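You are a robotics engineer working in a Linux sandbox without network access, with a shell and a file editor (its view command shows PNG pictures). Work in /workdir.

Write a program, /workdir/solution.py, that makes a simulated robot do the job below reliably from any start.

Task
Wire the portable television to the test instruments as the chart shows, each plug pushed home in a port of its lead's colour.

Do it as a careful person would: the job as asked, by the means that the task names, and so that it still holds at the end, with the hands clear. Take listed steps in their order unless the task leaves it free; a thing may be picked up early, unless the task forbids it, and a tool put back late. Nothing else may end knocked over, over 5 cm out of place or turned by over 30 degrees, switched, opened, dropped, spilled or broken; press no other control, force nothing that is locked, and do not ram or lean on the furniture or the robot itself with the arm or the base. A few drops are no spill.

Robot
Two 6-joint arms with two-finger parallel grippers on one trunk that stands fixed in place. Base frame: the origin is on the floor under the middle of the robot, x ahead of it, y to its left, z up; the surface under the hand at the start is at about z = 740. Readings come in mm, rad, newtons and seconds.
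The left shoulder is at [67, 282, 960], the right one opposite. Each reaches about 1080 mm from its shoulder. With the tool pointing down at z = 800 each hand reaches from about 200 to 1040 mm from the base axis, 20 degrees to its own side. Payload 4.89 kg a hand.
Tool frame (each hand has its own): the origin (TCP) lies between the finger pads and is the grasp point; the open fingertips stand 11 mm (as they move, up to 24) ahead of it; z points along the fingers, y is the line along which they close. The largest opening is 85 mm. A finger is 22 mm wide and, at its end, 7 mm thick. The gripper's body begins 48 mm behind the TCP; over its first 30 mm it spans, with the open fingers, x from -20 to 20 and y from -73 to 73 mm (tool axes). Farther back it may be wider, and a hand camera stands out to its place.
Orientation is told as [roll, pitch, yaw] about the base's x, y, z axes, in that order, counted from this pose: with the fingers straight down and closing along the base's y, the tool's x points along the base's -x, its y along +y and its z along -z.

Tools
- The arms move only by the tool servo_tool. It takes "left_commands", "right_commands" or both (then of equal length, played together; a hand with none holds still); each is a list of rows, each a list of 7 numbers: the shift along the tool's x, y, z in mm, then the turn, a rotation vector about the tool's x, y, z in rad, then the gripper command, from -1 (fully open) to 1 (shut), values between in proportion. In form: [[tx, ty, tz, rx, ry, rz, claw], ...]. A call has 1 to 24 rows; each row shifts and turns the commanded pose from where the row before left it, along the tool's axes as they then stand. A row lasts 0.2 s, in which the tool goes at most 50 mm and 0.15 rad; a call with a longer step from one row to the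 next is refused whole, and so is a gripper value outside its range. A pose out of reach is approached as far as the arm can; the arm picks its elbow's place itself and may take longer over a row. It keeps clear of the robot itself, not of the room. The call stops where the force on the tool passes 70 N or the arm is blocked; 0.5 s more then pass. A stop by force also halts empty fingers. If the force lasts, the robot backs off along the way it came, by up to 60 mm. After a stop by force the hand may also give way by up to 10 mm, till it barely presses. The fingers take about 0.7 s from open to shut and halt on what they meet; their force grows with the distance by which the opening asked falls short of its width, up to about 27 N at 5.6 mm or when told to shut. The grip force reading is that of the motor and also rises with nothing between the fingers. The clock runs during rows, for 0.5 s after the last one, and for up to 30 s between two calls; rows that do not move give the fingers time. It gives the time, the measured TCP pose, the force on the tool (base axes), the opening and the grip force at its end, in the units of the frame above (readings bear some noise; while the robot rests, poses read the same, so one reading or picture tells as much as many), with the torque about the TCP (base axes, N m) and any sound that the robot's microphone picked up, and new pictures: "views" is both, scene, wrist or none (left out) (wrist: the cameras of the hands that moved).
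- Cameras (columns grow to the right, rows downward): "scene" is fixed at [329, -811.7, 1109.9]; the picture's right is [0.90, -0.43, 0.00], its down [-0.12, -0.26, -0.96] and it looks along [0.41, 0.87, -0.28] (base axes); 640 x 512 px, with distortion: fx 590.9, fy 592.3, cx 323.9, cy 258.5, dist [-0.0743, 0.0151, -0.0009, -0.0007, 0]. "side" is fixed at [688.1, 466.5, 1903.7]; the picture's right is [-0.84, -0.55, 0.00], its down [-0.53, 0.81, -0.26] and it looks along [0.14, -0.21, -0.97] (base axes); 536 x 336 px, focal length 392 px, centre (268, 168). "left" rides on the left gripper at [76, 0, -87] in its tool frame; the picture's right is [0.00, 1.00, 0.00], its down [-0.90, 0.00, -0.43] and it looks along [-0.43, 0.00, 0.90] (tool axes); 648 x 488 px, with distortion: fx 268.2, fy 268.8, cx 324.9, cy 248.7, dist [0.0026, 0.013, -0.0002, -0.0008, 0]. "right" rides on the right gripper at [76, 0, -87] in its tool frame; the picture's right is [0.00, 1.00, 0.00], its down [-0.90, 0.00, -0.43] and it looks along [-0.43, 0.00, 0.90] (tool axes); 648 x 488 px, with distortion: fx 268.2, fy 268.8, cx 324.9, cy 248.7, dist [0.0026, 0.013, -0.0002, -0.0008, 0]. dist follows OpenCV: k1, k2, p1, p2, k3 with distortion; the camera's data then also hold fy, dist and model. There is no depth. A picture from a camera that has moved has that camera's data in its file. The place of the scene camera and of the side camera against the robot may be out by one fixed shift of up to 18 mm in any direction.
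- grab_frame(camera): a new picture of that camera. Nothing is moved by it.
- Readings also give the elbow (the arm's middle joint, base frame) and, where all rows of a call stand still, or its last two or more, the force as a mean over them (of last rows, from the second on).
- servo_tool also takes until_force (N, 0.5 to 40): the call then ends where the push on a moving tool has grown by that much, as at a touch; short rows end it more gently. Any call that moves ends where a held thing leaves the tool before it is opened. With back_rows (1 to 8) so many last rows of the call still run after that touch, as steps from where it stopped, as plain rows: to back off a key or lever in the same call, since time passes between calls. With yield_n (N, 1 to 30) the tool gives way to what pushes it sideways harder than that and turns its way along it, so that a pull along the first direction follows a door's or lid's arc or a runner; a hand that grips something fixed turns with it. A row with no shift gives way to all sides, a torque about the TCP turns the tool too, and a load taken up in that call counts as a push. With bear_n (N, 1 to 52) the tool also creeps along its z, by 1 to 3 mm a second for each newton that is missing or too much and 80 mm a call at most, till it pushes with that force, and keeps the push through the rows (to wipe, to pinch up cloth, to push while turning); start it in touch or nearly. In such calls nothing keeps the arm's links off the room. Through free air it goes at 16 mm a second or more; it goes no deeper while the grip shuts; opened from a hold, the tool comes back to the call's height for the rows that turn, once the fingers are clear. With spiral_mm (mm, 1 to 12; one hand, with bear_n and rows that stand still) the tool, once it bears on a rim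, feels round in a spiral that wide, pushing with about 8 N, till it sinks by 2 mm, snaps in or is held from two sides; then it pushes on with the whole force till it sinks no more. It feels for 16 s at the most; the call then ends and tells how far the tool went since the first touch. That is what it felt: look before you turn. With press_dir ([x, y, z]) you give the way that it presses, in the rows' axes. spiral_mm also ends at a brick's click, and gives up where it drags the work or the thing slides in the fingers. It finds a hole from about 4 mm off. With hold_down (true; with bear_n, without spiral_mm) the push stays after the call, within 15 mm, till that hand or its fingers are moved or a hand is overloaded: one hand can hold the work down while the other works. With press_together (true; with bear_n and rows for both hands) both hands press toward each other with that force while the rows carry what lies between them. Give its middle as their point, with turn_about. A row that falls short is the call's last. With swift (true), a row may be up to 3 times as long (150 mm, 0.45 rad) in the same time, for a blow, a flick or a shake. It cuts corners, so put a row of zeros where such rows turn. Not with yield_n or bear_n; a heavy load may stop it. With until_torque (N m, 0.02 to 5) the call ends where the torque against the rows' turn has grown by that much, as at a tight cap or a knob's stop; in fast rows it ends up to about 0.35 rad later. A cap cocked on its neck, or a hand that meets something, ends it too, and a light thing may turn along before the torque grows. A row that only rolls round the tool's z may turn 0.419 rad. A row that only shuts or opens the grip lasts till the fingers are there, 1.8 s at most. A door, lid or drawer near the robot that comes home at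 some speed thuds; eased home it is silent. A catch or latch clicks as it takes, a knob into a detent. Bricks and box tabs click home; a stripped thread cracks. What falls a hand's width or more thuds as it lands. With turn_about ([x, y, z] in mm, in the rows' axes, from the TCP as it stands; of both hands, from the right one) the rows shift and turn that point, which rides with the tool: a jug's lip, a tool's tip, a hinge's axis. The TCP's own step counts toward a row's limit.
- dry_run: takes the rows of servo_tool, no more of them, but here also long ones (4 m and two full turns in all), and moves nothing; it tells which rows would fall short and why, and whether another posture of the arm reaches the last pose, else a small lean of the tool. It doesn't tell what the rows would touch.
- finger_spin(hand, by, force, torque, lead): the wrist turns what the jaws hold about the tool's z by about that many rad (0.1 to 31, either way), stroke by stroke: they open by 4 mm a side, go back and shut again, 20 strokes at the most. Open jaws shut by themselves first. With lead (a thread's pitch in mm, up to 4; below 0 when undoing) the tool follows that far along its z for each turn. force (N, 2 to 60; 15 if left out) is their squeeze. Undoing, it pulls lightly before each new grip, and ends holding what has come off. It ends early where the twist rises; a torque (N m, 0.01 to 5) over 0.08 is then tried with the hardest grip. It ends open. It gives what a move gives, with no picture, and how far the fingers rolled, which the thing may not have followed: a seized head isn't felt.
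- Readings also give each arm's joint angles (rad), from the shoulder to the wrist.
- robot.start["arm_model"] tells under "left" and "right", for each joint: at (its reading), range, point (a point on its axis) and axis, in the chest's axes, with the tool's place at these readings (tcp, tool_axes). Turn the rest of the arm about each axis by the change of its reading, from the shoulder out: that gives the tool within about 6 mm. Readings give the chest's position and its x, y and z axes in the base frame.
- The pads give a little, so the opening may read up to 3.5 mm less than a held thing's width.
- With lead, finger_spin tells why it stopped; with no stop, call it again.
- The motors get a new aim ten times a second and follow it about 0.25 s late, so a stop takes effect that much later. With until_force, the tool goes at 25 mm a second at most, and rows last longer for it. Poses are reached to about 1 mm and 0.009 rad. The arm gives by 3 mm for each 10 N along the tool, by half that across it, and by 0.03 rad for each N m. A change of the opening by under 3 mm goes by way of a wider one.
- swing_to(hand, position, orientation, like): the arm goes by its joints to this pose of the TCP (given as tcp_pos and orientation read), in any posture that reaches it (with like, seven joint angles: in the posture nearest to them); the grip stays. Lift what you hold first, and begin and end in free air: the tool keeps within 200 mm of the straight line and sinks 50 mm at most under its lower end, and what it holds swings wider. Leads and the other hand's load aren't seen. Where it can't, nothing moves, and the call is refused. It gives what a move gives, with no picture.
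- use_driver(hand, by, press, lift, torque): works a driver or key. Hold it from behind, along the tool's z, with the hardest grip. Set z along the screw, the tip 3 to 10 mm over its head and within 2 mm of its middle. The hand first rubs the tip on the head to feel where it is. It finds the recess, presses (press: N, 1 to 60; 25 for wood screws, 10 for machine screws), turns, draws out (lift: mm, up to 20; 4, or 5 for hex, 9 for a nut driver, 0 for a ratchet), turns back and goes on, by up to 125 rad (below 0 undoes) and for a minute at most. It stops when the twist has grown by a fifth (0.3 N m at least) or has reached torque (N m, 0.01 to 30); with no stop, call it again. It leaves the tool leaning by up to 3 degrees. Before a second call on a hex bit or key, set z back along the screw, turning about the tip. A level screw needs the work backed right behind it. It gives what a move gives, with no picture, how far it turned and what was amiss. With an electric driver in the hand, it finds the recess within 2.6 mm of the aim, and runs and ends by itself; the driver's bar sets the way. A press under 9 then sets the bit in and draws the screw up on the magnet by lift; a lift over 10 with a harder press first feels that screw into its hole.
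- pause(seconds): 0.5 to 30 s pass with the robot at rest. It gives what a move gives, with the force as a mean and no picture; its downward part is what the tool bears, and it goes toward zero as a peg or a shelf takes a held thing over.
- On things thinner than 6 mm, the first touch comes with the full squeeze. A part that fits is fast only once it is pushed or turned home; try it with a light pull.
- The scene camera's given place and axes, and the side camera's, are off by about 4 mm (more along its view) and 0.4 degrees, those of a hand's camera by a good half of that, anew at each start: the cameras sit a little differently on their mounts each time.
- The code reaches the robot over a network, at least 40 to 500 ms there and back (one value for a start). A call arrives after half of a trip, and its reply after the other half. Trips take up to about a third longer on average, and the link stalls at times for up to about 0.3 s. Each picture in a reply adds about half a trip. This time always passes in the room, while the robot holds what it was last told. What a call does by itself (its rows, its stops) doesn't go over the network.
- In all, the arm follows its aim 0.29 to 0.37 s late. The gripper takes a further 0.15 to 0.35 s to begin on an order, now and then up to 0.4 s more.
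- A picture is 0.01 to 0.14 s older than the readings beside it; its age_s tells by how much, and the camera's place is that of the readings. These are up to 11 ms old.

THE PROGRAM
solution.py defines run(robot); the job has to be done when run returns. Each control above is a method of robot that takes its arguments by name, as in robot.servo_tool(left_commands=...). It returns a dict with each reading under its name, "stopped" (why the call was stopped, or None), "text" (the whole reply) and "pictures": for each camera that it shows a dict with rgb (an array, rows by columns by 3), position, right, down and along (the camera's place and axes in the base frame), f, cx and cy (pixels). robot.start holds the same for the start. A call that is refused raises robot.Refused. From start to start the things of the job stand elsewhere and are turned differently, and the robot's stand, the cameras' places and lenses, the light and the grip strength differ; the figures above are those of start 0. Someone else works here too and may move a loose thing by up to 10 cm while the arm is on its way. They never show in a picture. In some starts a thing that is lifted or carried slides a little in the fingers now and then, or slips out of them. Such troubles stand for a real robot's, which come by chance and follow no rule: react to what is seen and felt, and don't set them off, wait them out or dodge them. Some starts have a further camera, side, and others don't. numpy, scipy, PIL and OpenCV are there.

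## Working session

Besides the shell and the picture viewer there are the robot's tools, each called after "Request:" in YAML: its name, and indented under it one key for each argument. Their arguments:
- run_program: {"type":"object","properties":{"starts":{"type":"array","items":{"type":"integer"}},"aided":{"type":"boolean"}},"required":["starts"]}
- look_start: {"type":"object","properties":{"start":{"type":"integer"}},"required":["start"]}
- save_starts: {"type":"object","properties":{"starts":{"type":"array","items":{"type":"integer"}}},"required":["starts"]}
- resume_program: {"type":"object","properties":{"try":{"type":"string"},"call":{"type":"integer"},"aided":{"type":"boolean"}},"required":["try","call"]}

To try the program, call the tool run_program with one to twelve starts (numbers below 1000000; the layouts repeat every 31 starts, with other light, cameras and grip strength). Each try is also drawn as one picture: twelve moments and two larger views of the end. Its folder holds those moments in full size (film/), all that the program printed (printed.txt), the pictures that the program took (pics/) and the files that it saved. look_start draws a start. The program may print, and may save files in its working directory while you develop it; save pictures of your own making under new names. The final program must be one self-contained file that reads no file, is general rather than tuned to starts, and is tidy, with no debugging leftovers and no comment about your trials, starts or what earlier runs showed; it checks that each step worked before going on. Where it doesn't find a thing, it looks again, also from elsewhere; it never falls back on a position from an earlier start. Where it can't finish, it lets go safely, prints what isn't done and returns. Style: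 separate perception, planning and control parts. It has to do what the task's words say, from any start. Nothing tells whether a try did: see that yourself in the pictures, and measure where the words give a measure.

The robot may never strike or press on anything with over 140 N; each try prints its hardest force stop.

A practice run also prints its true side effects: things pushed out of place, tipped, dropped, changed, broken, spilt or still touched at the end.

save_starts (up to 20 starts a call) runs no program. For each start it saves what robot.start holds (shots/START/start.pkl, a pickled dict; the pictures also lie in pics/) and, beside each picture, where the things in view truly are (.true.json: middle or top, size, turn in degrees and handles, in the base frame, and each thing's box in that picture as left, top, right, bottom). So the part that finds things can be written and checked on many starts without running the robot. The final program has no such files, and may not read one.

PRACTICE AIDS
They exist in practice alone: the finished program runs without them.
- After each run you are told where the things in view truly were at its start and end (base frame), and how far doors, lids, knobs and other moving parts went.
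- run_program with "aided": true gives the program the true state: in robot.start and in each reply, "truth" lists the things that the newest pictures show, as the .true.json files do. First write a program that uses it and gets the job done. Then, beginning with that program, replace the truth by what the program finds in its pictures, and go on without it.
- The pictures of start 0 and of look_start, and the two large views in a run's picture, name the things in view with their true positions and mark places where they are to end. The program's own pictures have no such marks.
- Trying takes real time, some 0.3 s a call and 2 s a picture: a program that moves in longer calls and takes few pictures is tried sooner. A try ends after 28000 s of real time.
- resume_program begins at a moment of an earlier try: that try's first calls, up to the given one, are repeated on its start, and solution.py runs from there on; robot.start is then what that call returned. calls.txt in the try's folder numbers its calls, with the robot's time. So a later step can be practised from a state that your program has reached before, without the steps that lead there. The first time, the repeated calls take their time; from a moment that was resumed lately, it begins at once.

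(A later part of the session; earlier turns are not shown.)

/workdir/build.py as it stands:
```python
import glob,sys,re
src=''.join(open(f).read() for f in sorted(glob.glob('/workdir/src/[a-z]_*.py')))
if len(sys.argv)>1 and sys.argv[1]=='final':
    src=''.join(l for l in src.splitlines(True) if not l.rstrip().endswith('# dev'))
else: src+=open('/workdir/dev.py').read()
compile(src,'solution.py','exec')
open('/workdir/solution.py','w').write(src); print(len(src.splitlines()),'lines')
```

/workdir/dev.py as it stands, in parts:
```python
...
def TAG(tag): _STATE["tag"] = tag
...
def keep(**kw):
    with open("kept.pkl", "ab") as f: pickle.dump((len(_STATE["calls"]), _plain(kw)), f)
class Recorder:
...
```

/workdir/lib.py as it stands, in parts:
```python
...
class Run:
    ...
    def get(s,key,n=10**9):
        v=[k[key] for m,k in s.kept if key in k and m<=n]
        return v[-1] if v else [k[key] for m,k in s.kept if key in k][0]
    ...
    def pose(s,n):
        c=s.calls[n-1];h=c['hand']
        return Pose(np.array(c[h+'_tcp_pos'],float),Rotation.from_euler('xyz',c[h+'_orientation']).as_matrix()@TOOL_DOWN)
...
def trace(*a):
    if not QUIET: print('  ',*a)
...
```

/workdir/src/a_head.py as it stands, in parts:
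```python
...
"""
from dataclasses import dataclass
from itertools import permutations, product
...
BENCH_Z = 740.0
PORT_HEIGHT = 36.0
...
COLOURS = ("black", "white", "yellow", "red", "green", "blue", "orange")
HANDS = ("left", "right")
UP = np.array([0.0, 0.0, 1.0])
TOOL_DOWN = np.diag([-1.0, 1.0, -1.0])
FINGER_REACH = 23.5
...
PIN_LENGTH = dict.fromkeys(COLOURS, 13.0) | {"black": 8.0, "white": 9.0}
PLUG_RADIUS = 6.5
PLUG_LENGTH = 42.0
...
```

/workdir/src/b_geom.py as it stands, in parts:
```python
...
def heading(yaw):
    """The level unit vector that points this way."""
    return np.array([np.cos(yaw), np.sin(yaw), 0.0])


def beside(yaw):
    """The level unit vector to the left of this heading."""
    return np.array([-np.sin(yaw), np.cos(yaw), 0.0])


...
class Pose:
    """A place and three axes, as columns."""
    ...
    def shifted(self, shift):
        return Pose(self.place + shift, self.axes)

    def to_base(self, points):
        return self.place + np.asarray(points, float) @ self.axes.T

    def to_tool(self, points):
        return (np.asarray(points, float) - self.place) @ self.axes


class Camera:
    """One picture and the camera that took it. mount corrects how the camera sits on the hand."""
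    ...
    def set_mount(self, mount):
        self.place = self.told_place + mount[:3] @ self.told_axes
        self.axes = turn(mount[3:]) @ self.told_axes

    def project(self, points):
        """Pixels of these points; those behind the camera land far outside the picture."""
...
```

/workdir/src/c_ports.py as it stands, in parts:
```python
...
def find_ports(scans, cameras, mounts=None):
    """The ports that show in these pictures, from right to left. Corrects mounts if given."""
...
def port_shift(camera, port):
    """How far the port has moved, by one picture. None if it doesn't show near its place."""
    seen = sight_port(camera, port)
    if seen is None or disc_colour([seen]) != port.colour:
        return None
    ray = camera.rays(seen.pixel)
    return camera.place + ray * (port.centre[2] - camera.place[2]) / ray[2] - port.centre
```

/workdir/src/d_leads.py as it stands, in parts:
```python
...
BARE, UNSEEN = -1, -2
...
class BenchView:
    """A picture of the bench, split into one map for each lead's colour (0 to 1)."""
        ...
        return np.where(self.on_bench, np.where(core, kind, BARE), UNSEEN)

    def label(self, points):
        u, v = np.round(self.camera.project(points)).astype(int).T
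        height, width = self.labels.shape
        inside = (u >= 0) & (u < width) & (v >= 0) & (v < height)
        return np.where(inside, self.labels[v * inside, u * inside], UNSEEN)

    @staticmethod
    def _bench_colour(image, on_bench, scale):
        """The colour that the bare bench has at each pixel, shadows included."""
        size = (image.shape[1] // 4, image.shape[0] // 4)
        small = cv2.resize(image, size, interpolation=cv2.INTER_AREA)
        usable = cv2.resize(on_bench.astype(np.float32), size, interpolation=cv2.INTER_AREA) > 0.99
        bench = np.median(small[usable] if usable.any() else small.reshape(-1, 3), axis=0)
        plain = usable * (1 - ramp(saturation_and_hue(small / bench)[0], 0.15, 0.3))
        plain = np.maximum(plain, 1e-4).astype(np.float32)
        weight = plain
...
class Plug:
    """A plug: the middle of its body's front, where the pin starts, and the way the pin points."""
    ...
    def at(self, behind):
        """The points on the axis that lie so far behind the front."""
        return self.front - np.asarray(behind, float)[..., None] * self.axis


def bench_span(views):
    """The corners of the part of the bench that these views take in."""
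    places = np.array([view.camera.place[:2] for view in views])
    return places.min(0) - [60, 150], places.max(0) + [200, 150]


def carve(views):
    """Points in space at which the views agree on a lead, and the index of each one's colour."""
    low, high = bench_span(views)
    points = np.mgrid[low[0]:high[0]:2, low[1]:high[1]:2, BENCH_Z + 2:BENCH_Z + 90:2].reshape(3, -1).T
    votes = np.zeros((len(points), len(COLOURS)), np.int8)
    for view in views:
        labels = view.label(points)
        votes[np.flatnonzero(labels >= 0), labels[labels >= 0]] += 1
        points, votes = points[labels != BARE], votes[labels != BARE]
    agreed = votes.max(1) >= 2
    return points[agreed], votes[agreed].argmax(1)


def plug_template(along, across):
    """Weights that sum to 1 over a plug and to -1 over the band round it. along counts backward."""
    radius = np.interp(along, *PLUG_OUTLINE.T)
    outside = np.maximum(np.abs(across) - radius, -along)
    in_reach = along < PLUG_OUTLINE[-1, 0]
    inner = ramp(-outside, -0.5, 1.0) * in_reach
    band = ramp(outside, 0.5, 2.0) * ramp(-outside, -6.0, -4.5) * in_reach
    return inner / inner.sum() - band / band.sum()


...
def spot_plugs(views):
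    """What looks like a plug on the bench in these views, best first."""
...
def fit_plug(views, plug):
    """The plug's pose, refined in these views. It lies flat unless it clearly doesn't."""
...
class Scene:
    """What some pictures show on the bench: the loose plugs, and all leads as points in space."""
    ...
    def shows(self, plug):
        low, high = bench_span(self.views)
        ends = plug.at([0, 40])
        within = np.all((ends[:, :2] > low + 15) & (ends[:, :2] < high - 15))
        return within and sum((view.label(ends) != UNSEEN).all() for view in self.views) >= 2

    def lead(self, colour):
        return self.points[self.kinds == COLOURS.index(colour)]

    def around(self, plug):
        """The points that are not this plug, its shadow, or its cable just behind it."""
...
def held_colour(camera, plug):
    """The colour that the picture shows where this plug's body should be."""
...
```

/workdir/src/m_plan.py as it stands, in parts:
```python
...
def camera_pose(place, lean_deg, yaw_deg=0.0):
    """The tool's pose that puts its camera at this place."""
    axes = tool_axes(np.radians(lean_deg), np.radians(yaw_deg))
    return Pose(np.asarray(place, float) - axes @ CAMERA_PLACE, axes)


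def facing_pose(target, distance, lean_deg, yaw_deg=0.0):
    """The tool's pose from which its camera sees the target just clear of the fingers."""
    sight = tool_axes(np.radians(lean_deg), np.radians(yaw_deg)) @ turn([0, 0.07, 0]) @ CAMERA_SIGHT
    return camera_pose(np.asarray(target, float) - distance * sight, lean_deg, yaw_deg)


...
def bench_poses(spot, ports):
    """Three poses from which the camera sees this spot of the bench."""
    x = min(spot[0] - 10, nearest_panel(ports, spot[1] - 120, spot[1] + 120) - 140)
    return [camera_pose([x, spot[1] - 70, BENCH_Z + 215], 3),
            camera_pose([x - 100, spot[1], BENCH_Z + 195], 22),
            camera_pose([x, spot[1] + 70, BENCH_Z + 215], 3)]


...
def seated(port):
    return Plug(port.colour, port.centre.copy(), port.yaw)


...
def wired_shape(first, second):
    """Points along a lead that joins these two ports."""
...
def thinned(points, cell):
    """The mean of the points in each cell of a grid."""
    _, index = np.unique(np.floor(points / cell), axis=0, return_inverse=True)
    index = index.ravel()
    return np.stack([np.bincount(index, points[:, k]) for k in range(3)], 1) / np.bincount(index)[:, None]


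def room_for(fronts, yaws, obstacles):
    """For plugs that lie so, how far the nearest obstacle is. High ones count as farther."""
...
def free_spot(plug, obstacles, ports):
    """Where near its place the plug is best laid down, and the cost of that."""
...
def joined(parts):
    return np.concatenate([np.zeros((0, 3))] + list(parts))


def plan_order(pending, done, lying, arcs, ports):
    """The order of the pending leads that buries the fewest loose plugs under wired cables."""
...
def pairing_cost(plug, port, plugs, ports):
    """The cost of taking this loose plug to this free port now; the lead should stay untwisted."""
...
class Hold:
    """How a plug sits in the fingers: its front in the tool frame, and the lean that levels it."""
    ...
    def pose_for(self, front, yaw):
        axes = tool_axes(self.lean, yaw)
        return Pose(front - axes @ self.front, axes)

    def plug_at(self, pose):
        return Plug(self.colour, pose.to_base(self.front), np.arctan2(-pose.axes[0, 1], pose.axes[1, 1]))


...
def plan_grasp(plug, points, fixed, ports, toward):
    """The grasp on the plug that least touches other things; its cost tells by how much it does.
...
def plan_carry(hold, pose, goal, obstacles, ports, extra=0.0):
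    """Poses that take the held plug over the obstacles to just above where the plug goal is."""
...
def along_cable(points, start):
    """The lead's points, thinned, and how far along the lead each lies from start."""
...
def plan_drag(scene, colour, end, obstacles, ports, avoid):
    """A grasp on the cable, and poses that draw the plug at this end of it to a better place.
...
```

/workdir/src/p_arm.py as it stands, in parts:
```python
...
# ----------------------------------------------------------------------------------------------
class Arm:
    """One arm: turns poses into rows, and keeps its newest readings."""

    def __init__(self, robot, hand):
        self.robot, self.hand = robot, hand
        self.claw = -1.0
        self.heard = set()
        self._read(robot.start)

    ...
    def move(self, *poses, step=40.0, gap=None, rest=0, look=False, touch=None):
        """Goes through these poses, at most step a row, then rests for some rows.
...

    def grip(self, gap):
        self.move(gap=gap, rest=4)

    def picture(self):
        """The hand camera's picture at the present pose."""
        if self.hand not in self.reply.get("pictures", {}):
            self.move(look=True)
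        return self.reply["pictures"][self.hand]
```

View /workdir/v/a.png

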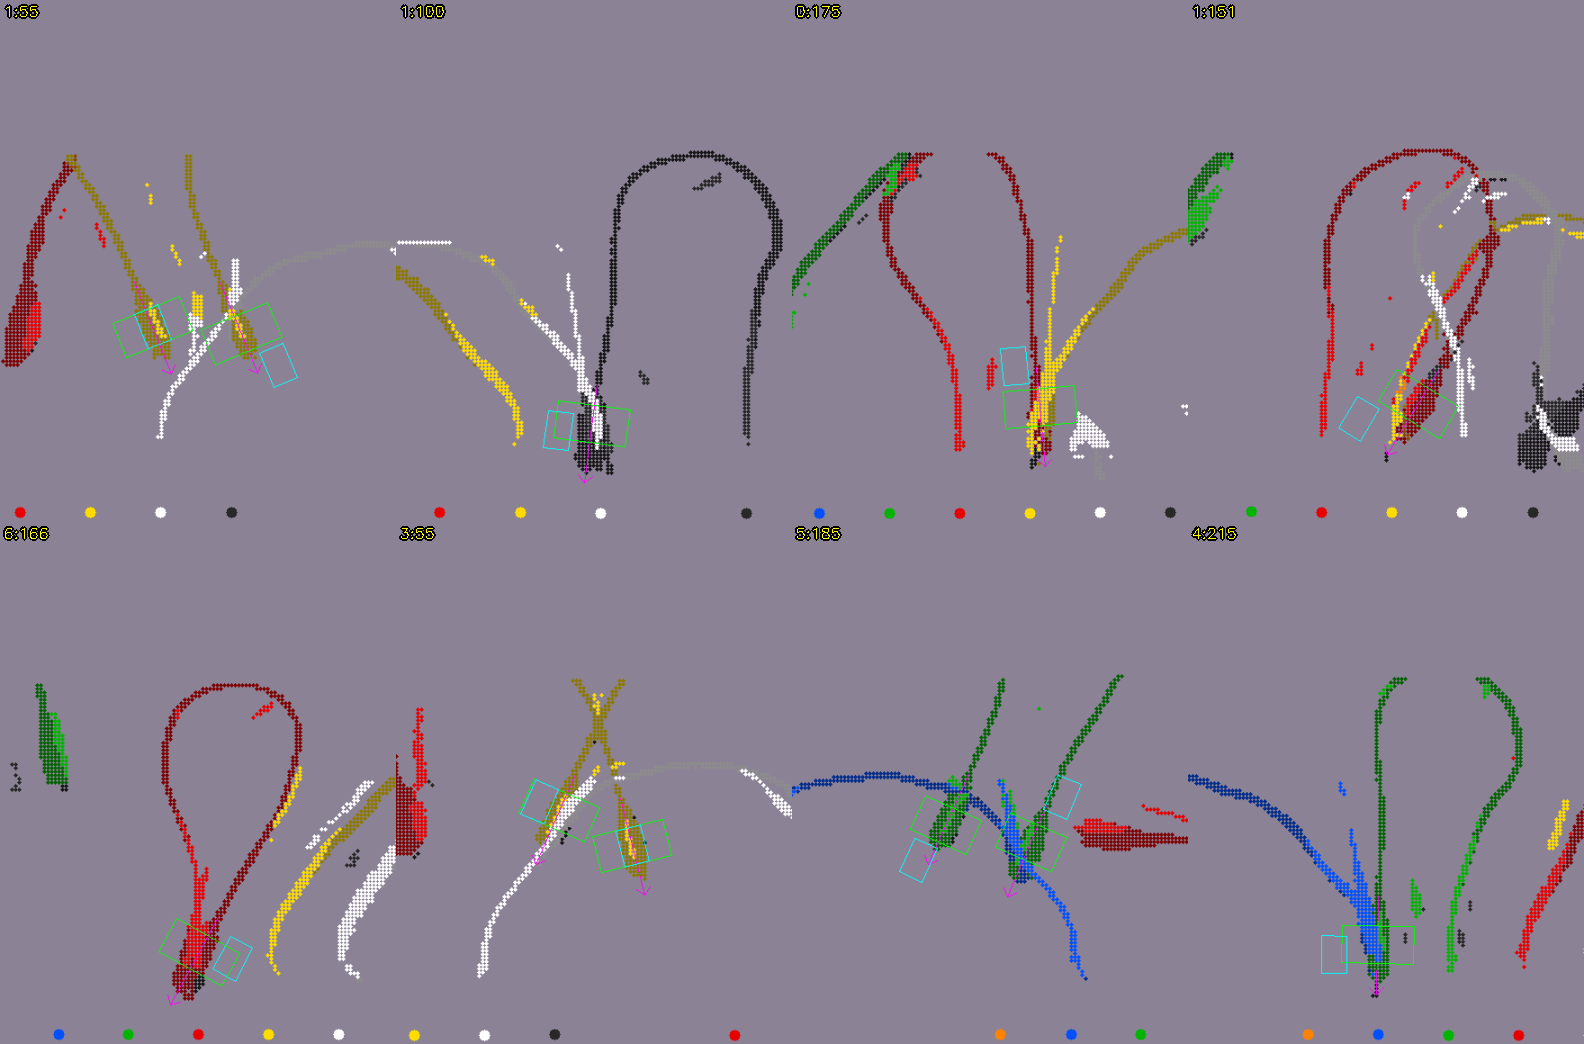

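```bash
cd /workdir && python3 - <<'E'
s=open('src/d_leads.py').read()
a=s.index('    def label(self, points):');b=s.index('    @staticmethod\n    def _bench_colour')
s=s[:a]+'''    def pixel_index(self, points):
        """Where the points fall in the flattened picture; those outside fall on its last pixel."""
        u, v = np.round(self.camera.project(points)).astype(int).T
        height, width = self.labels.shape
        inside = (u >= 0) & (u < width) & (v >= 0) & (v < height)
        return np.where(inside, v * width + u, height * width - 1)

    def label(self, points):
        return self.labels.ravel()[self.pixel_index(points)]

    def heights(self, points, known):
        """How high the known points stand that lie in the same line of sight as each point."""
        index, size = self.pixel_index(known), self.labels.size
        total, count = [cv2.blur(np.bincount(index, w, size).reshape(self.labels.shape), (5, 5))
                        for w in (known[:, 2] - BENCH_Z, np.ones(len(known)))]
        return BENCH_Z + (total / (count + 1e-3)).ravel()[self.pixel_index(points)]

'''+s[b:]
a=s.index('def carve(');b=s.index('def plug_template')
s=s[:a]+'''def carve(views):
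    """Points in space at which the views agree on a lead, and the index of each one's colour.

    A view may show another lead there, if that one lies high enough to hide the point.
    """
    low, high = bench_span(views)
    points = np.mgrid[low[0]:high[0]:2, low[1]:high[1]:2, BENCH_Z + 2:BENCH_Z + 90:2].reshape(3, -1).T
    for view in views:
        points = points[view.label(points) != BARE]
    labels = np.array([view.label(points) for view in views])
    votes = np.array([(labels == k).sum(0) for k in range(len(COLOURS))])
    agreed = votes.max(0) >= max(2, (len(views) + 1) // 2)
    points, labels, kinds = points[agreed], labels[:, agreed], votes.argmax(0)[agreed]
    differs = (labels != kinds) & (labels != UNSEEN)
    sure = points[~differs.any(0)]
    hidden = np.array([points[:, 2] < view.heights(points, sure) + 2 for view in views])
    real = (hidden | ~differs).all(0)
    return points[real], kinds[real]


'''+s[b:]
s=s.replace("max(2, (len(views) + 1) // 2)","2")
open('src/d_leads.py','w').write(s)
s=open('src/p_arm.py').read()
a=s.index('    def grip(')
s=s[:a]+'''    def settle(self, pose):
        """Makes up for what the last move missed this pose by."""
        self.move(rest=1)
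        if np.linalg.norm(self.pose.place - pose.place) > 0.7:
            self.move(pose, rest=1)

    def grip(self, gap, look=False):
        self.move(gap=gap, rest=4, look=look)

    def camera(self):
        """The hand camera with its picture at the present pose."""
        if self.hand not in self.reply.get("pictures", {}):
            self.move(look=True)
        return Camera(self.reply["pictures"][self.hand], self.hand, self.mount)

    def look_from(self, pose):
        """Takes the empty hand there, over the cables, and gives its picture."""
        self.move(pose, gap=SHUT_GAP, look=True)
        return self.camera()

    def park(self):
        place = self.pose.place
        clear = Pose(np.array([min(place[0], 720), place[1], max(place[2], BENCH_Z + 170)]), self.pose.axes)
        side = 1 if self.hand == "left" else -1
        self.move(clear, Pose(np.array([500.0, side * 400, BENCH_Z + 280]), TOOL_DOWN))


def let_go(arm):
    """Opens a little and draws the fingers up, clear of the cables."""
    TAG("let go")  # dev
    arm.grip(max(RELEASE_GAP, arm.opening))
    back = -arm.pose.axes[:, 2] * [1, 1, 0]
    clear = arm.pose.shifted(30 * back + max(BENCH_Z + 85 - arm.pose.place[2], 35) * UP)
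    if not arm.move(clear, step=5, touch=5):
        arm.grip(RELEASE_GAP + 8)
        arm.move(clear, step=5, touch=12)
    arm.move(Pose(np.r_[arm.pose.place[:2] - [10, 0], BENCH_Z + 125], arm.pose.axes))


def holds_plug(arm):
    return 2 * PLUG_RADIUS - 2.5 < arm.opening < 2 * PLUG_RADIUS + 1.3


def take_plug(arm, plug, grasp):
    """Takes the plug and draws it out from under any cable. None if that failed; the hand is then clear."""
    hover = grasp.pose.shifted(HOVER * UP)
    TAG("above")  # dev
    arm.move(hover.shifted(grasp.entry + 75 * UP), hover.shifted(grasp.entry + 42 * UP), gap=SHUT_GAP, rest=1)
    TAG("enter")  # dev
    if arm.move(hover.shifted(grasp.entry), hover, step=5, touch=4):
        TAG("hover")  # dev
        arm.grip(grasp.gap, look=True)
        if held_colour(arm.camera(), plug) == plug.colour:
            TAG("down")  # dev
            arm.move(grasp.pose, step=3, touch=5)
            if arm.pose.place[2] < grasp.pose.place[2] + 3.5:
                TAG("shut")  # dev
                arm.grip(0)
                if holds_plug(arm):
                    hold = Hold(plug.colour, arm.pose.to_tool(plug.front), grasp.lean - plug.pitch)
                    lifted = arm.pose.shifted(SLIDE_OUT * UP)
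                    TAG("exit")  # dev
                    if arm.move(lifted, lifted.shifted(grasp.entry), step=4, touch=4) and holds_plug(arm):
                        return hold
    let_go(arm)
    return None


def lay_down(arm, hold, spot):
    """Lowers the plug on to the bench at this spot, and lets go."""
    TAG("lay")  # dev
    if holds_plug(arm):
        arm.move(hold.pose_for(spot.front + 0.5 * UP, spot.yaw), step=4, touch=4)
    let_go(arm)


POKES = ((0, 0), (0, 2.2), (0, -2.2), (2, 0), (-2, 0), (0, 4.4), (0, -4.4))


def push_home(arm, hold, port):
    """Pushes the plug into the port, feeling about for the hole if need be. Tells if it is fast."""
    pin, way = PIN_LENGTH[hold.colour], heading(port.yaw)

    def depth():
        return (arm.pose.to_base(hold.front) - port.centre) @ way

    for aside, above in POKES:
        aim = hold.pose_for(port.centre - (pin + 6) * way + aside * beside(port.yaw) + above * UP, port.yaw)
        TAG(f"aim {aside} {above}")  # dev
        if not (arm.move(aim, step=4, touch=7) and holds_plug(arm)):
            return False
        arm.settle(aim)
        TAG("aimed"); arm.camera()  # dev
        snaps = arm.heard["snap"]
        TAG("push")  # dev
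        arm.move(aim.shifted((pin + 16) * way), step=1.3, touch=13)
        if arm.heard["snap"] == snaps and 3.5 - pin < depth() < 4:
            arm.move(arm.pose.shifted((9 - depth()) * way), step=1.0, touch=22)
        reached = depth()
        trace("depth", hold.colour, round(reached, 1), "snap" * (arm.heard["snap"] > snaps))  # dev
        if arm.heard["snap"] > snaps or abs(reached) < 1.5:
            TAG("pull")  # dev
            if not arm.move(arm.pose.shifted(-2.5 * way), step=0.3, touch=3) and holds_plug(arm):
                return True
        TAG("back")  # dev
        pops = arm.heard["pop"]
        arm.move(arm.pose.shifted(-max(depth() + pin + 6, 3) * way), step=4)
        arm.heard["pop"] = pops
        if not -pin - 6 < reached < 2:
            return False
    return False


def drag_cable(arm, grasp, way):
    """Pinches a cable and draws it along this way. Tells if it went all the way."""
    TAG("cable")  # dev
    arm.move(grasp.pose.shifted(90 * UP), grasp.pose.shifted(55 * UP), gap=grasp.gap, rest=2)
    arm.move(grasp.pose, step=4, touch=4)
    arm.grip(0)
    TAG("drag")  # dev
    dragged = 0.8 < arm.opening < 6.5 and arm.move(*way, step=5, touch=4, look=True)
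    let_go(arm)
    return dragged
'''
s=s.replace("self.heard = set()","self.mount = np.zeros(6)\n        self.heard = Counter()")
s=s.replace("class Arm:","SHUT_GAP = 1.0\nRELEASE_GAP = 21.0\n\n\nclass Arm:")
open('src/p_arm.py','w').write(s)
s=open('src/a_head.py').read()
s=s.replace("from dataclasses","from collections import Counter\nfrom dataclasses")
open('src/a_head.py','w').write(s)
E
cat > src/s_job.py <<'E'


# ----------------------------------------------------------------------------------------------
# The job
# ----------------------------------------------------------------------------------------------
EASY_GRASP = 45.0


class Job:
    """Keeps what is known of the bench, and decides what to do next."""

    def __init__(self, robot):
        self.arms = {hand: Arm(robot, hand) for hand in HANDS}
        self.arm = None
        self.ports = []
        self.filled = set()
        self.lying = {colour: [] for colour in COLOURS}
        self.setbacks = Counter()
        self.bad_pinches = []

    # -- what is known -------------------------------------------------------------------------
    def ports_of(self, colour):
        return [port for port in self.ports if port.colour == colour]

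    def free_ports(self, colour):
        return [port for port in self.ports_of(colour) if port not in self.filled]

    def arcs(self):
        return {colour: wired_shape(*self.ports_of(colour))
                for colour in COLOURS if len(self.ports_of(colour)) == 2}

    def fixed(self):
        """Points along the plugs that sit in their ports."""
        return joined(seated(port).at(np.arange(0, PLUG_LENGTH, 4)) for port in self.filled)

    def wired(self):
        """Points along the plugs in their ports and the cables that hang from them."""
        arcs = self.arcs()
        return joined(arcs[port.colour] if not self.free_ports(port.colour)
                      else seated(port).at(np.arange(0, 80, 4)) for port in self.filled)

    # -- looking -------------------------------------------------------------------------------
    def use(self, hand):
        if self.arm is not self.arms[hand]:
            TAG("park")  # dev
            self.arms[HANDS[1 - HANDS.index(hand)]].park()
            self.arm = self.arms[hand]

    def survey(self):
        """Finds the ports and the loose plugs, and how the hand cameras sit."""
        scans, slants, bench = [], [], []
        for hand, side in (("right", -1), ("left", 1)):
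            self.use(hand)
            look, z = self.arm.look_from, BENCH_Z + PORT_HEIGHT
            TAG("scan")  # dev
            scans += [look(facing_pose([885, 30 + side * y, z], 270, 32)) for y in (350, 200, 50)]
            TAG("cal")  # dev
            slants += [look(facing_pose([885, 30 + side * y, z], 230, 30, side * yaw))
                       for y, yaw in ((50, -35), (300, -35), (360, 30), (120, 35))]
            TAG("bench")  # dev
            bench += [look(camera_pose([x, 30 + side * y, BENCH_Z + 250], lean))
                      for x, y, lean in ((700, 60, 3), (660, 170, 12), (700, 280, 3), (660, 390, 12))]
        mounts = {hand: arm.mount for hand, arm in self.arms.items()}
        self.ports = find_ports(scans, scans + slants, mounts)
        for hand, arm in self.arms.items():
            arm.mount = mounts[hand]
        trace("ports", [(p.colour[:3], *p.centre[:2].round(1).tolist(), round(np.degrees(p.yaw))) for p in self.ports])  # dev
        keep(ports=self.ports, mounts=mounts)  # dev
        for camera in bench:
            camera.set_mount(mounts[camera.hand])
        plugs = spot_plugs([BenchView(camera, self.ports) for camera in bench])
        self.lying = {colour: [p for p in plugs if p.colour == colour][:2] for colour in COLOURS}
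        trace("lying", self.lying)  # dev

    def check_port(self, port):
        """Looks whether the port is still where it was, and finds it anew if not."""
        TAG("port")  # dev
        poses = [facing_pose(port.centre, 220, 30, np.degrees(port.yaw) + yaw) for yaw in (0, -30, 30)]
        cameras = [self.arm.look_from(poses[0])]
        shift = port_shift(cameras[0], port)
        trace("shift", port.colour, shift)  # dev
        if shift is not None and abs(shift[0]) < 3 and abs(shift[1]) < 1.3:
            return
        cameras += [self.arm.look_from(pose) for pose in poses[1:]]
        for found in find_ports(cameras, cameras):
            for known in self.ports_of(found.colour):
                if np.linalg.norm(found.centre - known.centre) < 100:
                    trace("moved", known.colour, found.centre - known.centre, round(np.degrees(found.yaw)))  # dev
                    known.centre, known.yaw = found.centre, found.yaw
        keep(ports=self.ports)  # dev

    def observe(self, spot, earlier=()):
        """Looks at the bench round this spot, and notes the loose plugs there."""
        poses = bench_poses(spot, self.ports)
        poses = poses[::-1] if self.arm.pose.place[1] > spot[1] else poses
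        scene = Scene([*earlier, *map(self.arm.look_from, poses)], self.ports)
        for colour in COLOURS:
            seen = [p for p in scene.plugs if p.colour == colour and scene.shows(p)]
            kept = [p for p in self.lying[colour] if not scene.shows(p)
                    and all(np.linalg.norm(p.front - q.front) > 25 for q in seen)]
            plugs = sorted(seen + kept, key=lambda p: -p.score)
            self.lying[colour] = plugs[:len(self.free_ports(colour))]
        trace("seen", [p for p in scene.plugs if scene.shows(p)])  # dev
        return scene

    def search(self, colour):
        """Looks for the lead's loose plugs. Gives the best scene, and those that show in it."""
        wanted, ports = len(self.free_ports(colour)), self.ports_of(colour)
        middle = np.mean([port.centre for port in ports], axis=0) - [80, 0, 0]
        last = np.mean([p.at(20) for p in self.lying[colour]], axis=0) if self.lying[colour] else middle
        side = np.sign(middle[1] - last[1]) or 1
        spots = [last] + [last + shift for shift in (
            [0, side * 150, 0], [-110, side * 150, 0], [-110, 0, 0], [-60, -side * 150, 0], [-60, side * 300, 0])]
        best = None
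        for spot in spots:
            TAG("local " + colour)  # dev
            scene = self.observe(spot)
            if self.lying[colour] and abs(np.mean([p.front[1] for p in self.lying[colour]]) - spot[1]) > 60:
                scene = self.observe(np.mean([p.at(20) for p in self.lying[colour]], axis=0))
            plugs = [p for p in self.lying[colour] if p in scene.plugs]
            merit = (len(plugs), len(scene.lead(colour)))
            if best is None or merit > best[0]:
                best = merit, scene, plugs
            if len(plugs) == wanted:
                break
        _, scene, plugs = best
        return scene, [fit_plug(scene.views, plug) for plug in plugs]

    # -- doing ---------------------------------------------------------------------------------
    def carry(self, hold, goal, scene, force=5.0):
        """Takes the held plug to just above goal. Tells if it got there."""
        obstacles = joined([scene, self.wired()])
        way = plan_carry(hold, self.arm.pose, goal, obstacles, self.ports)
        TAG("carry")  # dev
        return self.arm.move(*way, step=5, touch=force) and holds_plug(self.arm)

    def clear_way(self, order):
        """Moves loose plugs from where the first lead of the order will come to lie."""
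        arcs, tries = self.arcs(), Counter()
        while True:
            buried = [p for colour in order[1:] for p in self.lying[colour] if tries[colour] < 3
                      and room_for(p.front, p.yaw, arcs[order[0]])[0] < ROOM_NEEDED]
            if not buried:
                return
            colour, place = buried[0].colour, buried[0].at(20)
            tries[colour] += 1
            TAG("local " + colour)  # dev
            scene = self.observe(place)
            seen = [p for p in self.lying[colour] if p in scene.plugs
                    and room_for(p.front, p.yaw, arcs[order[0]])[0] < ROOM_NEEDED]
            if not seen:
                continue
            known = min(seen, key=lambda p: np.linalg.norm(p.at(20) - place))
            plug = fit_plug(scene.views, known)
            points = scene.around(plug)
            coming = joined(arcs[c] for c in arcs if c not in order[order.index(colour):])
            trailing = (np.linalg.norm(points - plug.at(85), axis=1) < 45) & (points[:, 2] < BENCH_Z + 14)
            spot, cost = free_spot(plug, joined([coming, thinned(points[~trailing], 5.0)]), self.ports)
            grasp = plan_grasp(plug, points, self.fixed(), self.ports, spot.front)
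            trace("stage", plug, spot, round(cost), grasp and (grasp.gap, grasp.entry, round(grasp.cost)))  # dev
            if grasp is None or grasp.cost > EASY_GRASP or np.linalg.norm(spot.front - plug.front) < 8:
                tries[colour] += 1
                continue
            hold = take_plug(self.arm, plug, grasp)
            if hold:
                self.carry(hold, spot, points)
                spot.front[:2] = hold.plug_at(self.arm.pose).front[:2]
                lay_down(self.arm, hold, spot)
                known.front, known.yaw = spot.front, spot.yaw

    def free_plug(self, colour, scene, plug):
        """Draws a plug that can't be taken, or doesn't show, to a better place by its cable."""
        if plug is not None:
            end = plug.front
        else:
            own = scene.lead(colour)
            if len(own) < 50:
                return False
            anchors = [port.centre for port in self.ports_of(colour) if port in self.filled] or [own[0]]
            cells, run = along_cable(own, anchors[0])
            end = cells[run.argmax()]
        TAG("local " + colour)  # dev
        behind = plug.at(110) if plug is not None else end - [100, 0, 0]
        scene = self.observe(behind, [view.camera for view in scene.views])
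        plan = plan_drag(scene, colour, end, self.wired(), self.ports, self.bad_pinches)
        trace("drag", end, plan and (plan[0].pose.place, round(plan[0].cost), plan[1][1].place, plan[2]))  # dev
        if plan is None:
            return False
        grasp, way, expected = plan
        if drag_cable(self.arm, grasp, way):
            self.lying[colour] = [p for p in self.lying[colour] if np.linalg.norm(p.front - end) > 15] + [expected]
        else:
            self.bad_pinches.append(grasp.pose.to_base([0, 0, FINGER_REACH]))
        return True

    def plug_in(self, plug, port, grasp, points):
        """Takes the plug and pushes it home in the port; if that fails, lays it down again."""
        hold = take_plug(self.arm, plug, grasp)
        if hold is None:
            return False
        goal = Plug(plug.colour, port.centre - (PIN_LENGTH[plug.colour] + 12) * heading(port.yaw), port.yaw)
        force = min(5.0 + 1.5 * self.setbacks[plug.colour], 10.0)
        if self.carry(hold, goal, points, force) and push_home(self.arm, hold, port):
            let_go(self.arm)
            return True
        origin = Plug(plug.colour, plug.front + grasp.entry, plug.yaw)
        spot, _ = free_spot(origin, joined([self.wired(), thinned(points, 5.0)]), self.ports)
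        if holds_plug(self.arm):
            self.carry(hold, spot, points, force + 3)
        spot.front[:2] = hold.plug_at(self.arm.pose).front[:2]
        lay_down(self.arm, hold, spot)
        self.lying[plug.colour] = [p for p in self.lying[plug.colour]
                                   if np.linalg.norm(p.front - plug.front) > 15] + [spot]
        return False

    def wire(self, colour):
        """Plugs in what is still loose of this lead."""
        unchecked, drags = True, 0
        for _ in range(8):
            ports = self.free_ports(colour)
            if not ports:
                return
            if unchecked:
                for port in ports:
                    self.check_port(port)
            unchecked = False
            scene, plugs = self.search(colour)
            options = []
            for plug in plugs:
                points = scene.around(plug)
                costs = [pairing_cost(plug, port, plugs, ports) for port in ports]
                port = ports[np.argmin(costs)]
                grasp = plan_grasp(plug, points, self.fixed(), self.ports, port.centre)
                trace("option", plug, port.centre, np.round(costs), grasp and (grasp.gap, grasp.entry, round(grasp.cost)))  # dev
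                if grasp:
                    options.append((min(costs) + grasp.cost + 100 * (grasp.cost > EASY_GRASP), plug, port, grasp, points))
            best = min(options, key=lambda option: option[0])[1:] if options else None
            if best is None or best[2].cost > EASY_GRASP * (1 + drags):
                drags += 1
                if self.free_plug(colour, scene, best[0] if best else next(iter(plugs), None)) or best is None:
                    continue
            if self.plug_in(*best):
                self.filled.add(best[1])
                self.lying[colour] = [p for p in self.lying[colour] if np.linalg.norm(p.front - best[0].front) > 15]
            else:
                trace("FAILED", colour)  # dev
                self.setbacks[colour] += 1
                unchecked = True

    def wire_all(self):
        tried = set()
        while True:
            arcs = self.arcs()
            pending = [c for c in arcs if self.free_ports(c) and c not in tried]
            if not pending:
                return
            order = plan_order(pending, [c for c in arcs if not self.free_ports(c)], self.lying, arcs, self.ports)
            trace("order", order)  # dev
            self.use("left" if arcs[order[0]][:, 1].mean() > 0 else "right")
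            self.clear_way(order)
            self.wire(order[0])
            tried.add(order[0])


def run(robot):
    robot = Recorder(robot)  # dev
    job = Job(robot)
    job.survey()
    job.wire_all()
    TAG("final")  # dev
    for hand, ys in (("right", (-330, -80)), ("left", (80, 340))):
        job.use(hand)
        for y in ys:
            job.observe(np.array([850, y, 0]))
    job.arm.park()
    print(len(job.filled), "filled")
E
cat > summ.py <<'E'
import sys,re,glob
for d in sorted(glob.glob(f'runs/{sys.argv[1]}*'),key=lambda d:int(d.split('start')[1])):
    out=[];n=0
    for l in open(d+'/log.txt'):
        w=l.split()
        if l[0]!='#' and w[0].isdigit(): n=w[0]
        if l.startswith('# order'): out.append('| '+w[2][2:5].upper())
        elif l.startswith('# stage'): out.append(f'st:{w[2][1:]}@{n}')
        elif l.startswith('# drag'): out.append(f'DRAG@{n}')
        elif l.startswith('# moved') : out.append('mv') if out[-1]!='mv' else 0
        elif l.startswith('# FAILED'): out.append(f'FAIL@{n}')
        elif l.startswith('# depth'): out.append('S' if 'snap' in l else w[3].split('.')[0])
        elif l[0]!='#':
            if 'pop' in l or 'thud' in l: out.append(f'{l.split("heard:")[-1].split()[0]}@{n}')
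            if ' row ' in l and w[1] not in('push','pull'): out.append(f'{w[1]}!@{n}')
    print(d[9:],' '.join(out))
E
python3 t7.py 007_start1:55 007_start0:175 | grep grasp; python3 build.py
```

```text
   grasp gap 26 entry [0. 0. 0.] cost 1 0.1 0.1
   grasp gap 26 entry [17.58 20.27  0.  ] cost 154 0.1 0.1
   grasp gap 26 entry [-22.81 -14.13  -0.  ] cost 28 0.1 0.1
1511 lines
```

Request:
run_program:
  starts: [0,1,3,6,7,9]
  aided: true

```text
start 0: the program ran to its end; ended at 994 s after 462 calls; force stops 0; side effects: none; picture: runs/008_start0/film.png
truly, at the start (base frame, mm): black test lead middle [676.0, 376.0, 745.0]; black plug middle [762.0, 424.0, 747.0], turned 128.0 degrees; black plug middle [793.0, 384.0, 746.0], turned 92.0 degrees; white test lead middle [698.0, 287.0, 743.0]; white plug middle [817.0, 280.0, 746.0], turned -104.0 degrees; white plug middle [797.0, 236.0, 746.0], turned -103.0 degrees; yellow test lead middle [665.0, 129.0, 743.0]; yellow plug middle [763.0, 190.0, 746.0], turned -72.0 degrees; yellow plug middle [783.0, 147.0, 746.0], turned -70.0 degrees; red test lead middle [649.0, 83.0, 744.0]; red plug middle [766.0, 88.0, 747.0], turned -96.0 degrees; red plug middle [758.0, 42.0, 746.0], turned -100.0 degrees; green test lead middle [687.0, -29.0, 743.0]; green plug middle [797.0, -67.0, 746.0], turned -121.0 degrees; green plug middle [773.0, -108.0, 746.0], turned -121.0 degrees; blue test lead middle [653.0, -193.0, 743.0]
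truly, at the end (base frame, mm): black test lead middle [798.0, 304.0, 766.0]; black plug middle [872.0, 446.0, 776.0], turned 91.0 degrees; black plug middle [875.0, 167.0, 776.0], turned 88.0 degrees; white test lead middle [774.0, 239.0, 756.0]; white plug middle [865.0, 357.0, 776.0], turned -89.0 degrees; white plug middle [876.0, 128.0, 776.0], turned -91.0 degrees; yellow test lead middle [772.0, 198.0, 758.0]; yellow plug middle [867.0, 312.0, 776.0], turned -89.0 degrees; yellow plug middle [878.0, 89.0, 776.0], turned -91.0 degrees; red test lead middle [770.0, 161.0, 765.0]; red plug middle [867.0, 267.0, 776.0], turned -90.0 degrees; red plug middle [878.0, 50.0, 776.0], turned -91.0 degrees; green test lead middle [779.0, -104.0, 758.0]; green plug middle [878.0, 11.0, 776.0], turned -90.0 degrees; green plug middle [877.0, -220.0, 776.0], turned -91.0 degrees; blue test lead middle [782.0, -150.0, 757.0]
14 filled

start 1: the program ran to its end; ended at 772 s after 358 calls; force stops 0; side effects: none; picture: runs/008_start1/film.png
truly, at the start (base frame, mm): black test lead middle [730.0, 302.0, 743.0]; black plug middle [836.0, 346.0, 746.0], turned -80.0 degrees; black plug middle [845.0, 299.0, 746.0], turned -80.0 degrees; white test lead middle [679.0, 191.0, 743.0]; white plug middle [788.0, 231.0, 746.0], turned -82.0 degrees; white plug middle [794.0, 183.0, 746.0], turned -82.0 degrees; yellow test lead middle [681.0, 61.0, 744.0]; yellow plug middle [789.0, 124.0, 746.0], turned -68.0 degrees; yellow plug middle [789.0, 76.0, 746.0], turned -68.0 degrees; red test lead middle [664.0, 6.0, 745.0]; red plug middle [793.0, -3.0, 746.0], turned -98.0 degrees; red plug middle [756.0, -42.0, 746.0], turned -102.0 degrees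; green test lead middle [630.0, -49.0, 742.0]; green plug middle [737.0, -92.0, 746.0], turned -123.0 degrees; green plug middle [714.0, -132.0, 746.0], turned -124.0 degrees; blue test lead middle [620.0, -227.0, 741.0]
truly, at the end (base frame, mm): black test lead middle [816.0, 251.0, 771.0]; black plug middle [875.0, 117.0, 776.0], turned -91.0 degrees; black plug middle [875.0, 387.0, 776.0], turned -87.0 degrees; white test lead middle [782.0, 195.0, 757.0]; white plug middle [876.0, 307.0, 776.0], turned -90.0 degrees; white plug middle [876.0, 78.0, 776.0], turned -90.0 degrees; yellow test lead middle [800.0, 166.0, 763.0]; yellow plug middle [878.0, 262.0, 776.0], turned -90.0 degrees; yellow plug middle [877.0, 39.0, 776.0], turned -91.0 degrees; red test lead middle [787.0, 117.0, 766.0]; red plug middle [878.0, 216.0, 776.0], turned -89.0 degrees; red plug middle [877.0, 0.0, 776.0], turned -91.0 degrees; green test lead middle [779.0, -154.0, 759.0]; green plug middle [877.0, -39.0, 776.0], turned -90.0 degrees; green plug middle [877.0, -270.0, 776.0], turned -90.0 degrees; blue test lead middle [782.0, -196.0, 757.0]
14 filled

start 3: the program ran to its end; ended at 875 s after 390 calls; force stops 0; side effects: none; picture: runs/008_start3/film.png
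truly, at the start (base frame, mm): black test lead middle [715.0, 343.0, 743.0]; black plug middle [799.0, 422.0, 746.0], turned -59.0 degrees; black plug middle [824.0, 381.0, 746.0], turned -59.0 degrees; white test lead middle [729.0, 244.0, 743.0]; white plug middle [841.0, 274.0, 746.0], turned -85.0 degrees; white plug middle [842.0, 226.0, 746.0], turned -86.0 degrees; yellow test lead middle [672.0, 142.0, 745.0]; yellow plug middle [788.0, 161.0, 746.0], turned 104.0 degrees; yellow plug middle [772.0, 114.0, 748.0], turned 66.0 degrees; red test lead middle [666.0, -8.0, 743.0]; red plug middle [776.0, 33.0, 746.0], turned -81.0 degrees; red plug middle [783.0, -14.0, 746.0], turned -82.0 degrees; green test lead middle [713.0, -84.0, 743.0]; green plug middle [825.0, -48.0, 746.0], turned -83.0 degrees; green plug middle [829.0, -96.0, 746.0], turned -84.0 degrees; blue test lead middle [650.0, -254.0, 743.0]
truly, at the end (base frame, mm): black test lead middle [791.0, 245.0, 762.0]; black plug middle [875.0, 387.0, 776.0], turned -89.0 degrees; black plug middle [875.0, 117.0, 776.0], turned -91.0 degrees; white test lead middle [785.0, 207.0, 758.0]; white plug middle [876.0, 307.0, 776.0], turned -90.0 degrees; white plug middle [875.0, 78.0, 775.0], turned -90.0 degrees; yellow test lead middle [807.0, 153.0, 768.0]; yellow plug middle [878.0, 262.0, 776.0], turned 90.0 degrees; yellow plug middle [878.0, 39.0, 776.0], turned 89.0 degrees; red test lead middle [777.0, 109.0, 759.0]; red plug middle [878.0, 216.0, 776.0], turned -90.0 degrees; red plug middle [878.0, 0.0, 776.0], turned -90.0 degrees; green test lead middle [779.0, -154.0, 757.0]; green plug middle [877.0, -39.0, 776.0], turned -90.0 degrees; green plug middle [877.0, -270.0, 776.0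], turned -90.0 degrees; blue test lead middle [781.0, -200.0, 759.0]
14 filled

start 6: the program ran to its end; ended at 942 s after 403 calls; force stops 0; side effects: none; picture: runs/008_start6/film.png
truly, at the start (base frame, mm): black test lead middle [698.0, 317.0, 743.0]; black plug middle [795.0, 380.0, 746.0], turned -69.0 degrees; black plug middle [812.0, 335.0, 746.0], turned -69.0 degrees; white test lead middle [703.0, 206.0, 743.0]; white plug middle [803.0, 264.0, 746.0], turned -71.0 degrees; white plug middle [818.0, 219.0, 746.0], turned -71.0 degrees; yellow test lead middle [631.0, 149.0, 743.0]; yellow plug middle [764.0, 163.0, 747.0], turned -86.0 degrees; yellow plug middle [719.0, 89.0, 746.0], turned -105.0 degrees; red test lead middle [719.0, 31.0, 743.0]; red plug middle [835.0, -8.0, 746.0], turned -116.0 degrees; red plug middle [805.0, -38.0, 746.0], turned -118.0 degrees; green test lead middle [629.0, -125.0, 744.0]; green plug middle [739.0, -79.0, 746.0], turned -79.0 degrees; green plug middle [744.0, -129.0, 747.0], turned -81.0 degrees; blue test lead middle [679.0, -173.0, 743.0]
truly, at the end (base frame, mm): black test lead middle [786.0, 252.0, 763.0]; black plug middle [867.0, 392.0, 776.0], turned -86.0 degrees; black plug middle [875.0, 117.0, 776.0], turned -91.0 degrees; white test lead middle [779.0, 192.0, 757.0]; white plug middle [876.0, 307.0, 776.0], turned -89.0 degrees; white plug middle [875.0, 78.0, 776.0], turned -91.0 degrees; yellow test lead middle [777.0, 149.0, 758.0]; yellow plug middle [877.0, 261.0, 776.0], turned -89.0 degrees; yellow plug middle [877.0, 39.0, 776.0], turned -90.0 degrees; red test lead middle [776.0, 110.0, 760.0]; red plug middle [878.0, 217.0, 776.0], turned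 -90.0 degrees; red plug middle [877.0, 0.0, 776.0], turned -91.0 degrees; green test lead middle [778.0, -154.0, 759.0]; green plug middle [877.0, -39.0, 776.0], turned -90.0 degrees; green plug middle [877.0, -269.0, 776.0], turned -90.0 degrees; blue test lead middle [781.0, -201.0, 757.0]
14 filled

start 7: the program ran to its end; ended at 1244 s after 566 calls; force stops 0; side effects: none; picture: runs/008_start7/film.png
truly, at the start (base frame, mm): black test lead middle [730.0, 410.0, 743.0]; black plug middle [825.0, 474.0, 746.0], turned -68.0 degrees; black plug middle [843.0, 430.0, 746.0], turned -68.0 degrees; white test lead middle [712.0, 278.0, 744.0]; white plug middle [802.0, 335.0, 746.0], turned -73.0 degrees; white plug middle [838.0, 290.0, 746.0], turned -78.0 degrees; yellow test lead middle [715.0, 251.0, 744.0]; yellow plug middle [832.0, 249.0, 747.0], turned -102.0 degrees; yellow plug middle [822.0, 202.0, 746.0], turned -103.0 degrees; red test lead middle [693.0, 37.0, 743.0]; red plug middle [803.0, 76.0, 746.0], turned -83.0 degrees; red plug middle [809.0, 28.0, 746.0], turned -83.0 degrees; green test lead middle [652.0, -69.0, 743.0]; green plug middle [767.0, -48.0, 746.0], turned -91.0 degrees; green plug middle [766.0, -95.0, 746.0], turned -91.0 degrees; blue test lead middle [668.0, -186.0, 743.0]
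truly, at the end (base frame, mm): black test lead middle [789.0, 303.0, 762.0]; black plug middle [875.0, 438.0, 776.0], turned -90.0 degrees; black plug middle [875.0, 167.0, 776.0], turned -92.0 degrees; white test lead middle [780.0, 244.0, 756.0]; white plug middle [876.0, 357.0, 776.0], turned -90.0 degrees; white plug middle [876.0, 128.0, 776.0], turned -91.0 degrees; yellow test lead middle [767.0, 149.0, 759.0]; yellow plug middle [857.0, 118.0, 747.0], turned -117.0 degrees; yellow plug middle [876.0, 89.0, 776.0], turned -90.0 degrees; red test lead middle [751.0, 50.0, 751.0]; red plug middle [843.0, 100.0, 747.0], turned -80.0 degrees; red plug middle [877.0, 50.0, 776.0], turned -90.0 degrees; green test lead middle [779.0, -104.0, 759.0]; green plug middle [877.0, 11.0, 776.0], turned -90.0 degrees; green plug middle [877.0, -220.0, 776.0], turned -91.0 degrees; blue test lead middle [782.0, -148.0, 757.0]
12 filled

start 9: the program ran to its end; ended at 836 s after 369 calls; force stops 0; side effects: none; picture: runs/008_start9/film.png
truly, at the start (base frame, mm): black test lead middle [730.0, 371.0, 743.0]; black plug middle [841.0, 401.0, 746.0], turned -87.0 degrees; black plug middle [843.0, 353.0, 746.0], turned -87.0 degrees; white test lead middle [664.0, 257.0, 743.0]; white plug middle [779.0, 278.0, 746.0], turned -90.0 degrees; white plug middle [774.0, 229.0, 746.0], turned -91.0 degrees; yellow test lead middle [707.0, 162.0, 743.0]; yellow plug middle [822.0, 183.0, 746.0], turned -90.0 degrees; yellow plug middle [822.0, 141.0, 746.0], turned -89.0 degrees; red test lead middle [653.0, 10.0, 744.0]; red plug middle [771.0, 38.0, 746.0], turned -88.0 degrees; red plug middle [763.0, -23.0, 749.0], turned -93.0 degrees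; green test lead middle [711.0, -39.0, 743.0]; green plug middle [825.0, -62.0, 746.0], turned -113.0 degrees; green plug middle [807.0, -106.0, 746.0], turned -114.0 degrees; blue test lead middle [656.0, -155.0, 743.0]
truly, at the end (base frame, mm): black test lead middle [789.0, 253.0, 764.0]; black plug middle [875.0, 388.0, 776.0], turned -90.0 degrees; black plug middle [875.0, 117.0, 776.0], turned -91.0 degrees; white test lead middle [779.0, 185.0, 758.0]; white plug middle [876.0, 306.0, 776.0], turned -89.0 degrees; white plug middle [875.0, 78.0, 776.0], turned -90.0 degrees; yellow test lead middle [780.0, 160.0, 758.0]; yellow plug middle [878.0, 261.0, 776.0], turned -90.0 degrees; yellow plug middle [877.0, 39.0, 776.0], turned -91.0 degrees; red test lead middle [776.0, 109.0, 760.0]; red plug middle [878.0, 216.0, 776.0], turned -89.0 degrees; red plug middle [877.0, 0.0, 776.0], turned -91.0 degrees; green test lead middle [779.0, -154.0, 757.0]; green plug middle [877.0, -39.0, 776.0], turned -90.0 degrees; green plug middle [877.0, -270.0, 776.0], turned -90.0 degrees; blue test lead middle [782.0, -198.0, 759.0]
14 filled
```

```bash
cd /workdir && python3 summ.py 008
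```

```text
start0 | YEL st:whi@27 S S | WHI S S | BLA S DRAG@147 -6 -7 -11 -7 -6 -12 -12 FAIL@212 S | RED down!@242 FAIL@245 S S | GRE st:blu@290 S S | BLU S S | ORA S S pop@421 S pop@428 -12 -12 S
start1 | WHI st:yel@27 st:bla@41 S S | YEL S S | BLA S S | RED S S | BLU S S | GRE S S | ORA S S
start3 | YEL st:whi@27 S S | BLA S S | WHI S S pop@164 -9 S | RED S S | BLU st:gre@224 st:ora@239 S S | GRE S S | ORA S S
start6 | YEL st:whi@27 S S | WHI S S | BLA S S | RED S -15 -14 -15 -15 S | BLU st:gre@237 st:ora@251 S S | GRE S S | ORA S S
start7 | WHI S S | YEL DRAG@78 S DRAG@111 local!@135 DRAG@138 drag!@142 local!@163 DRAG@166 drag!@170 local!@191 DRAG@194 drag!@198 local!@219 DRAG@222 drag!@226 local!@247 DRAG@250 drag!@254 | BLA -4 -5 -11 S S | RED S enter!@345 FAIL@348 enter!@354 FAIL@357 enter!@363 let!@365 FAIL@368 enter!@374 FAIL@377 enter!@383 FAIL@386 enter!@392 let!@394 FAIL@397 exit!@407 FAIL@410 | GRE st:blu@414 S S | BLU S S | ORA S S
start9 | WHI S S | YEL S S | BLA S S | RED S DRAG@174 cable!@176 S | BLU st:gre@206 S S | GRE S S pop@298 -12 S | ORA S S
```

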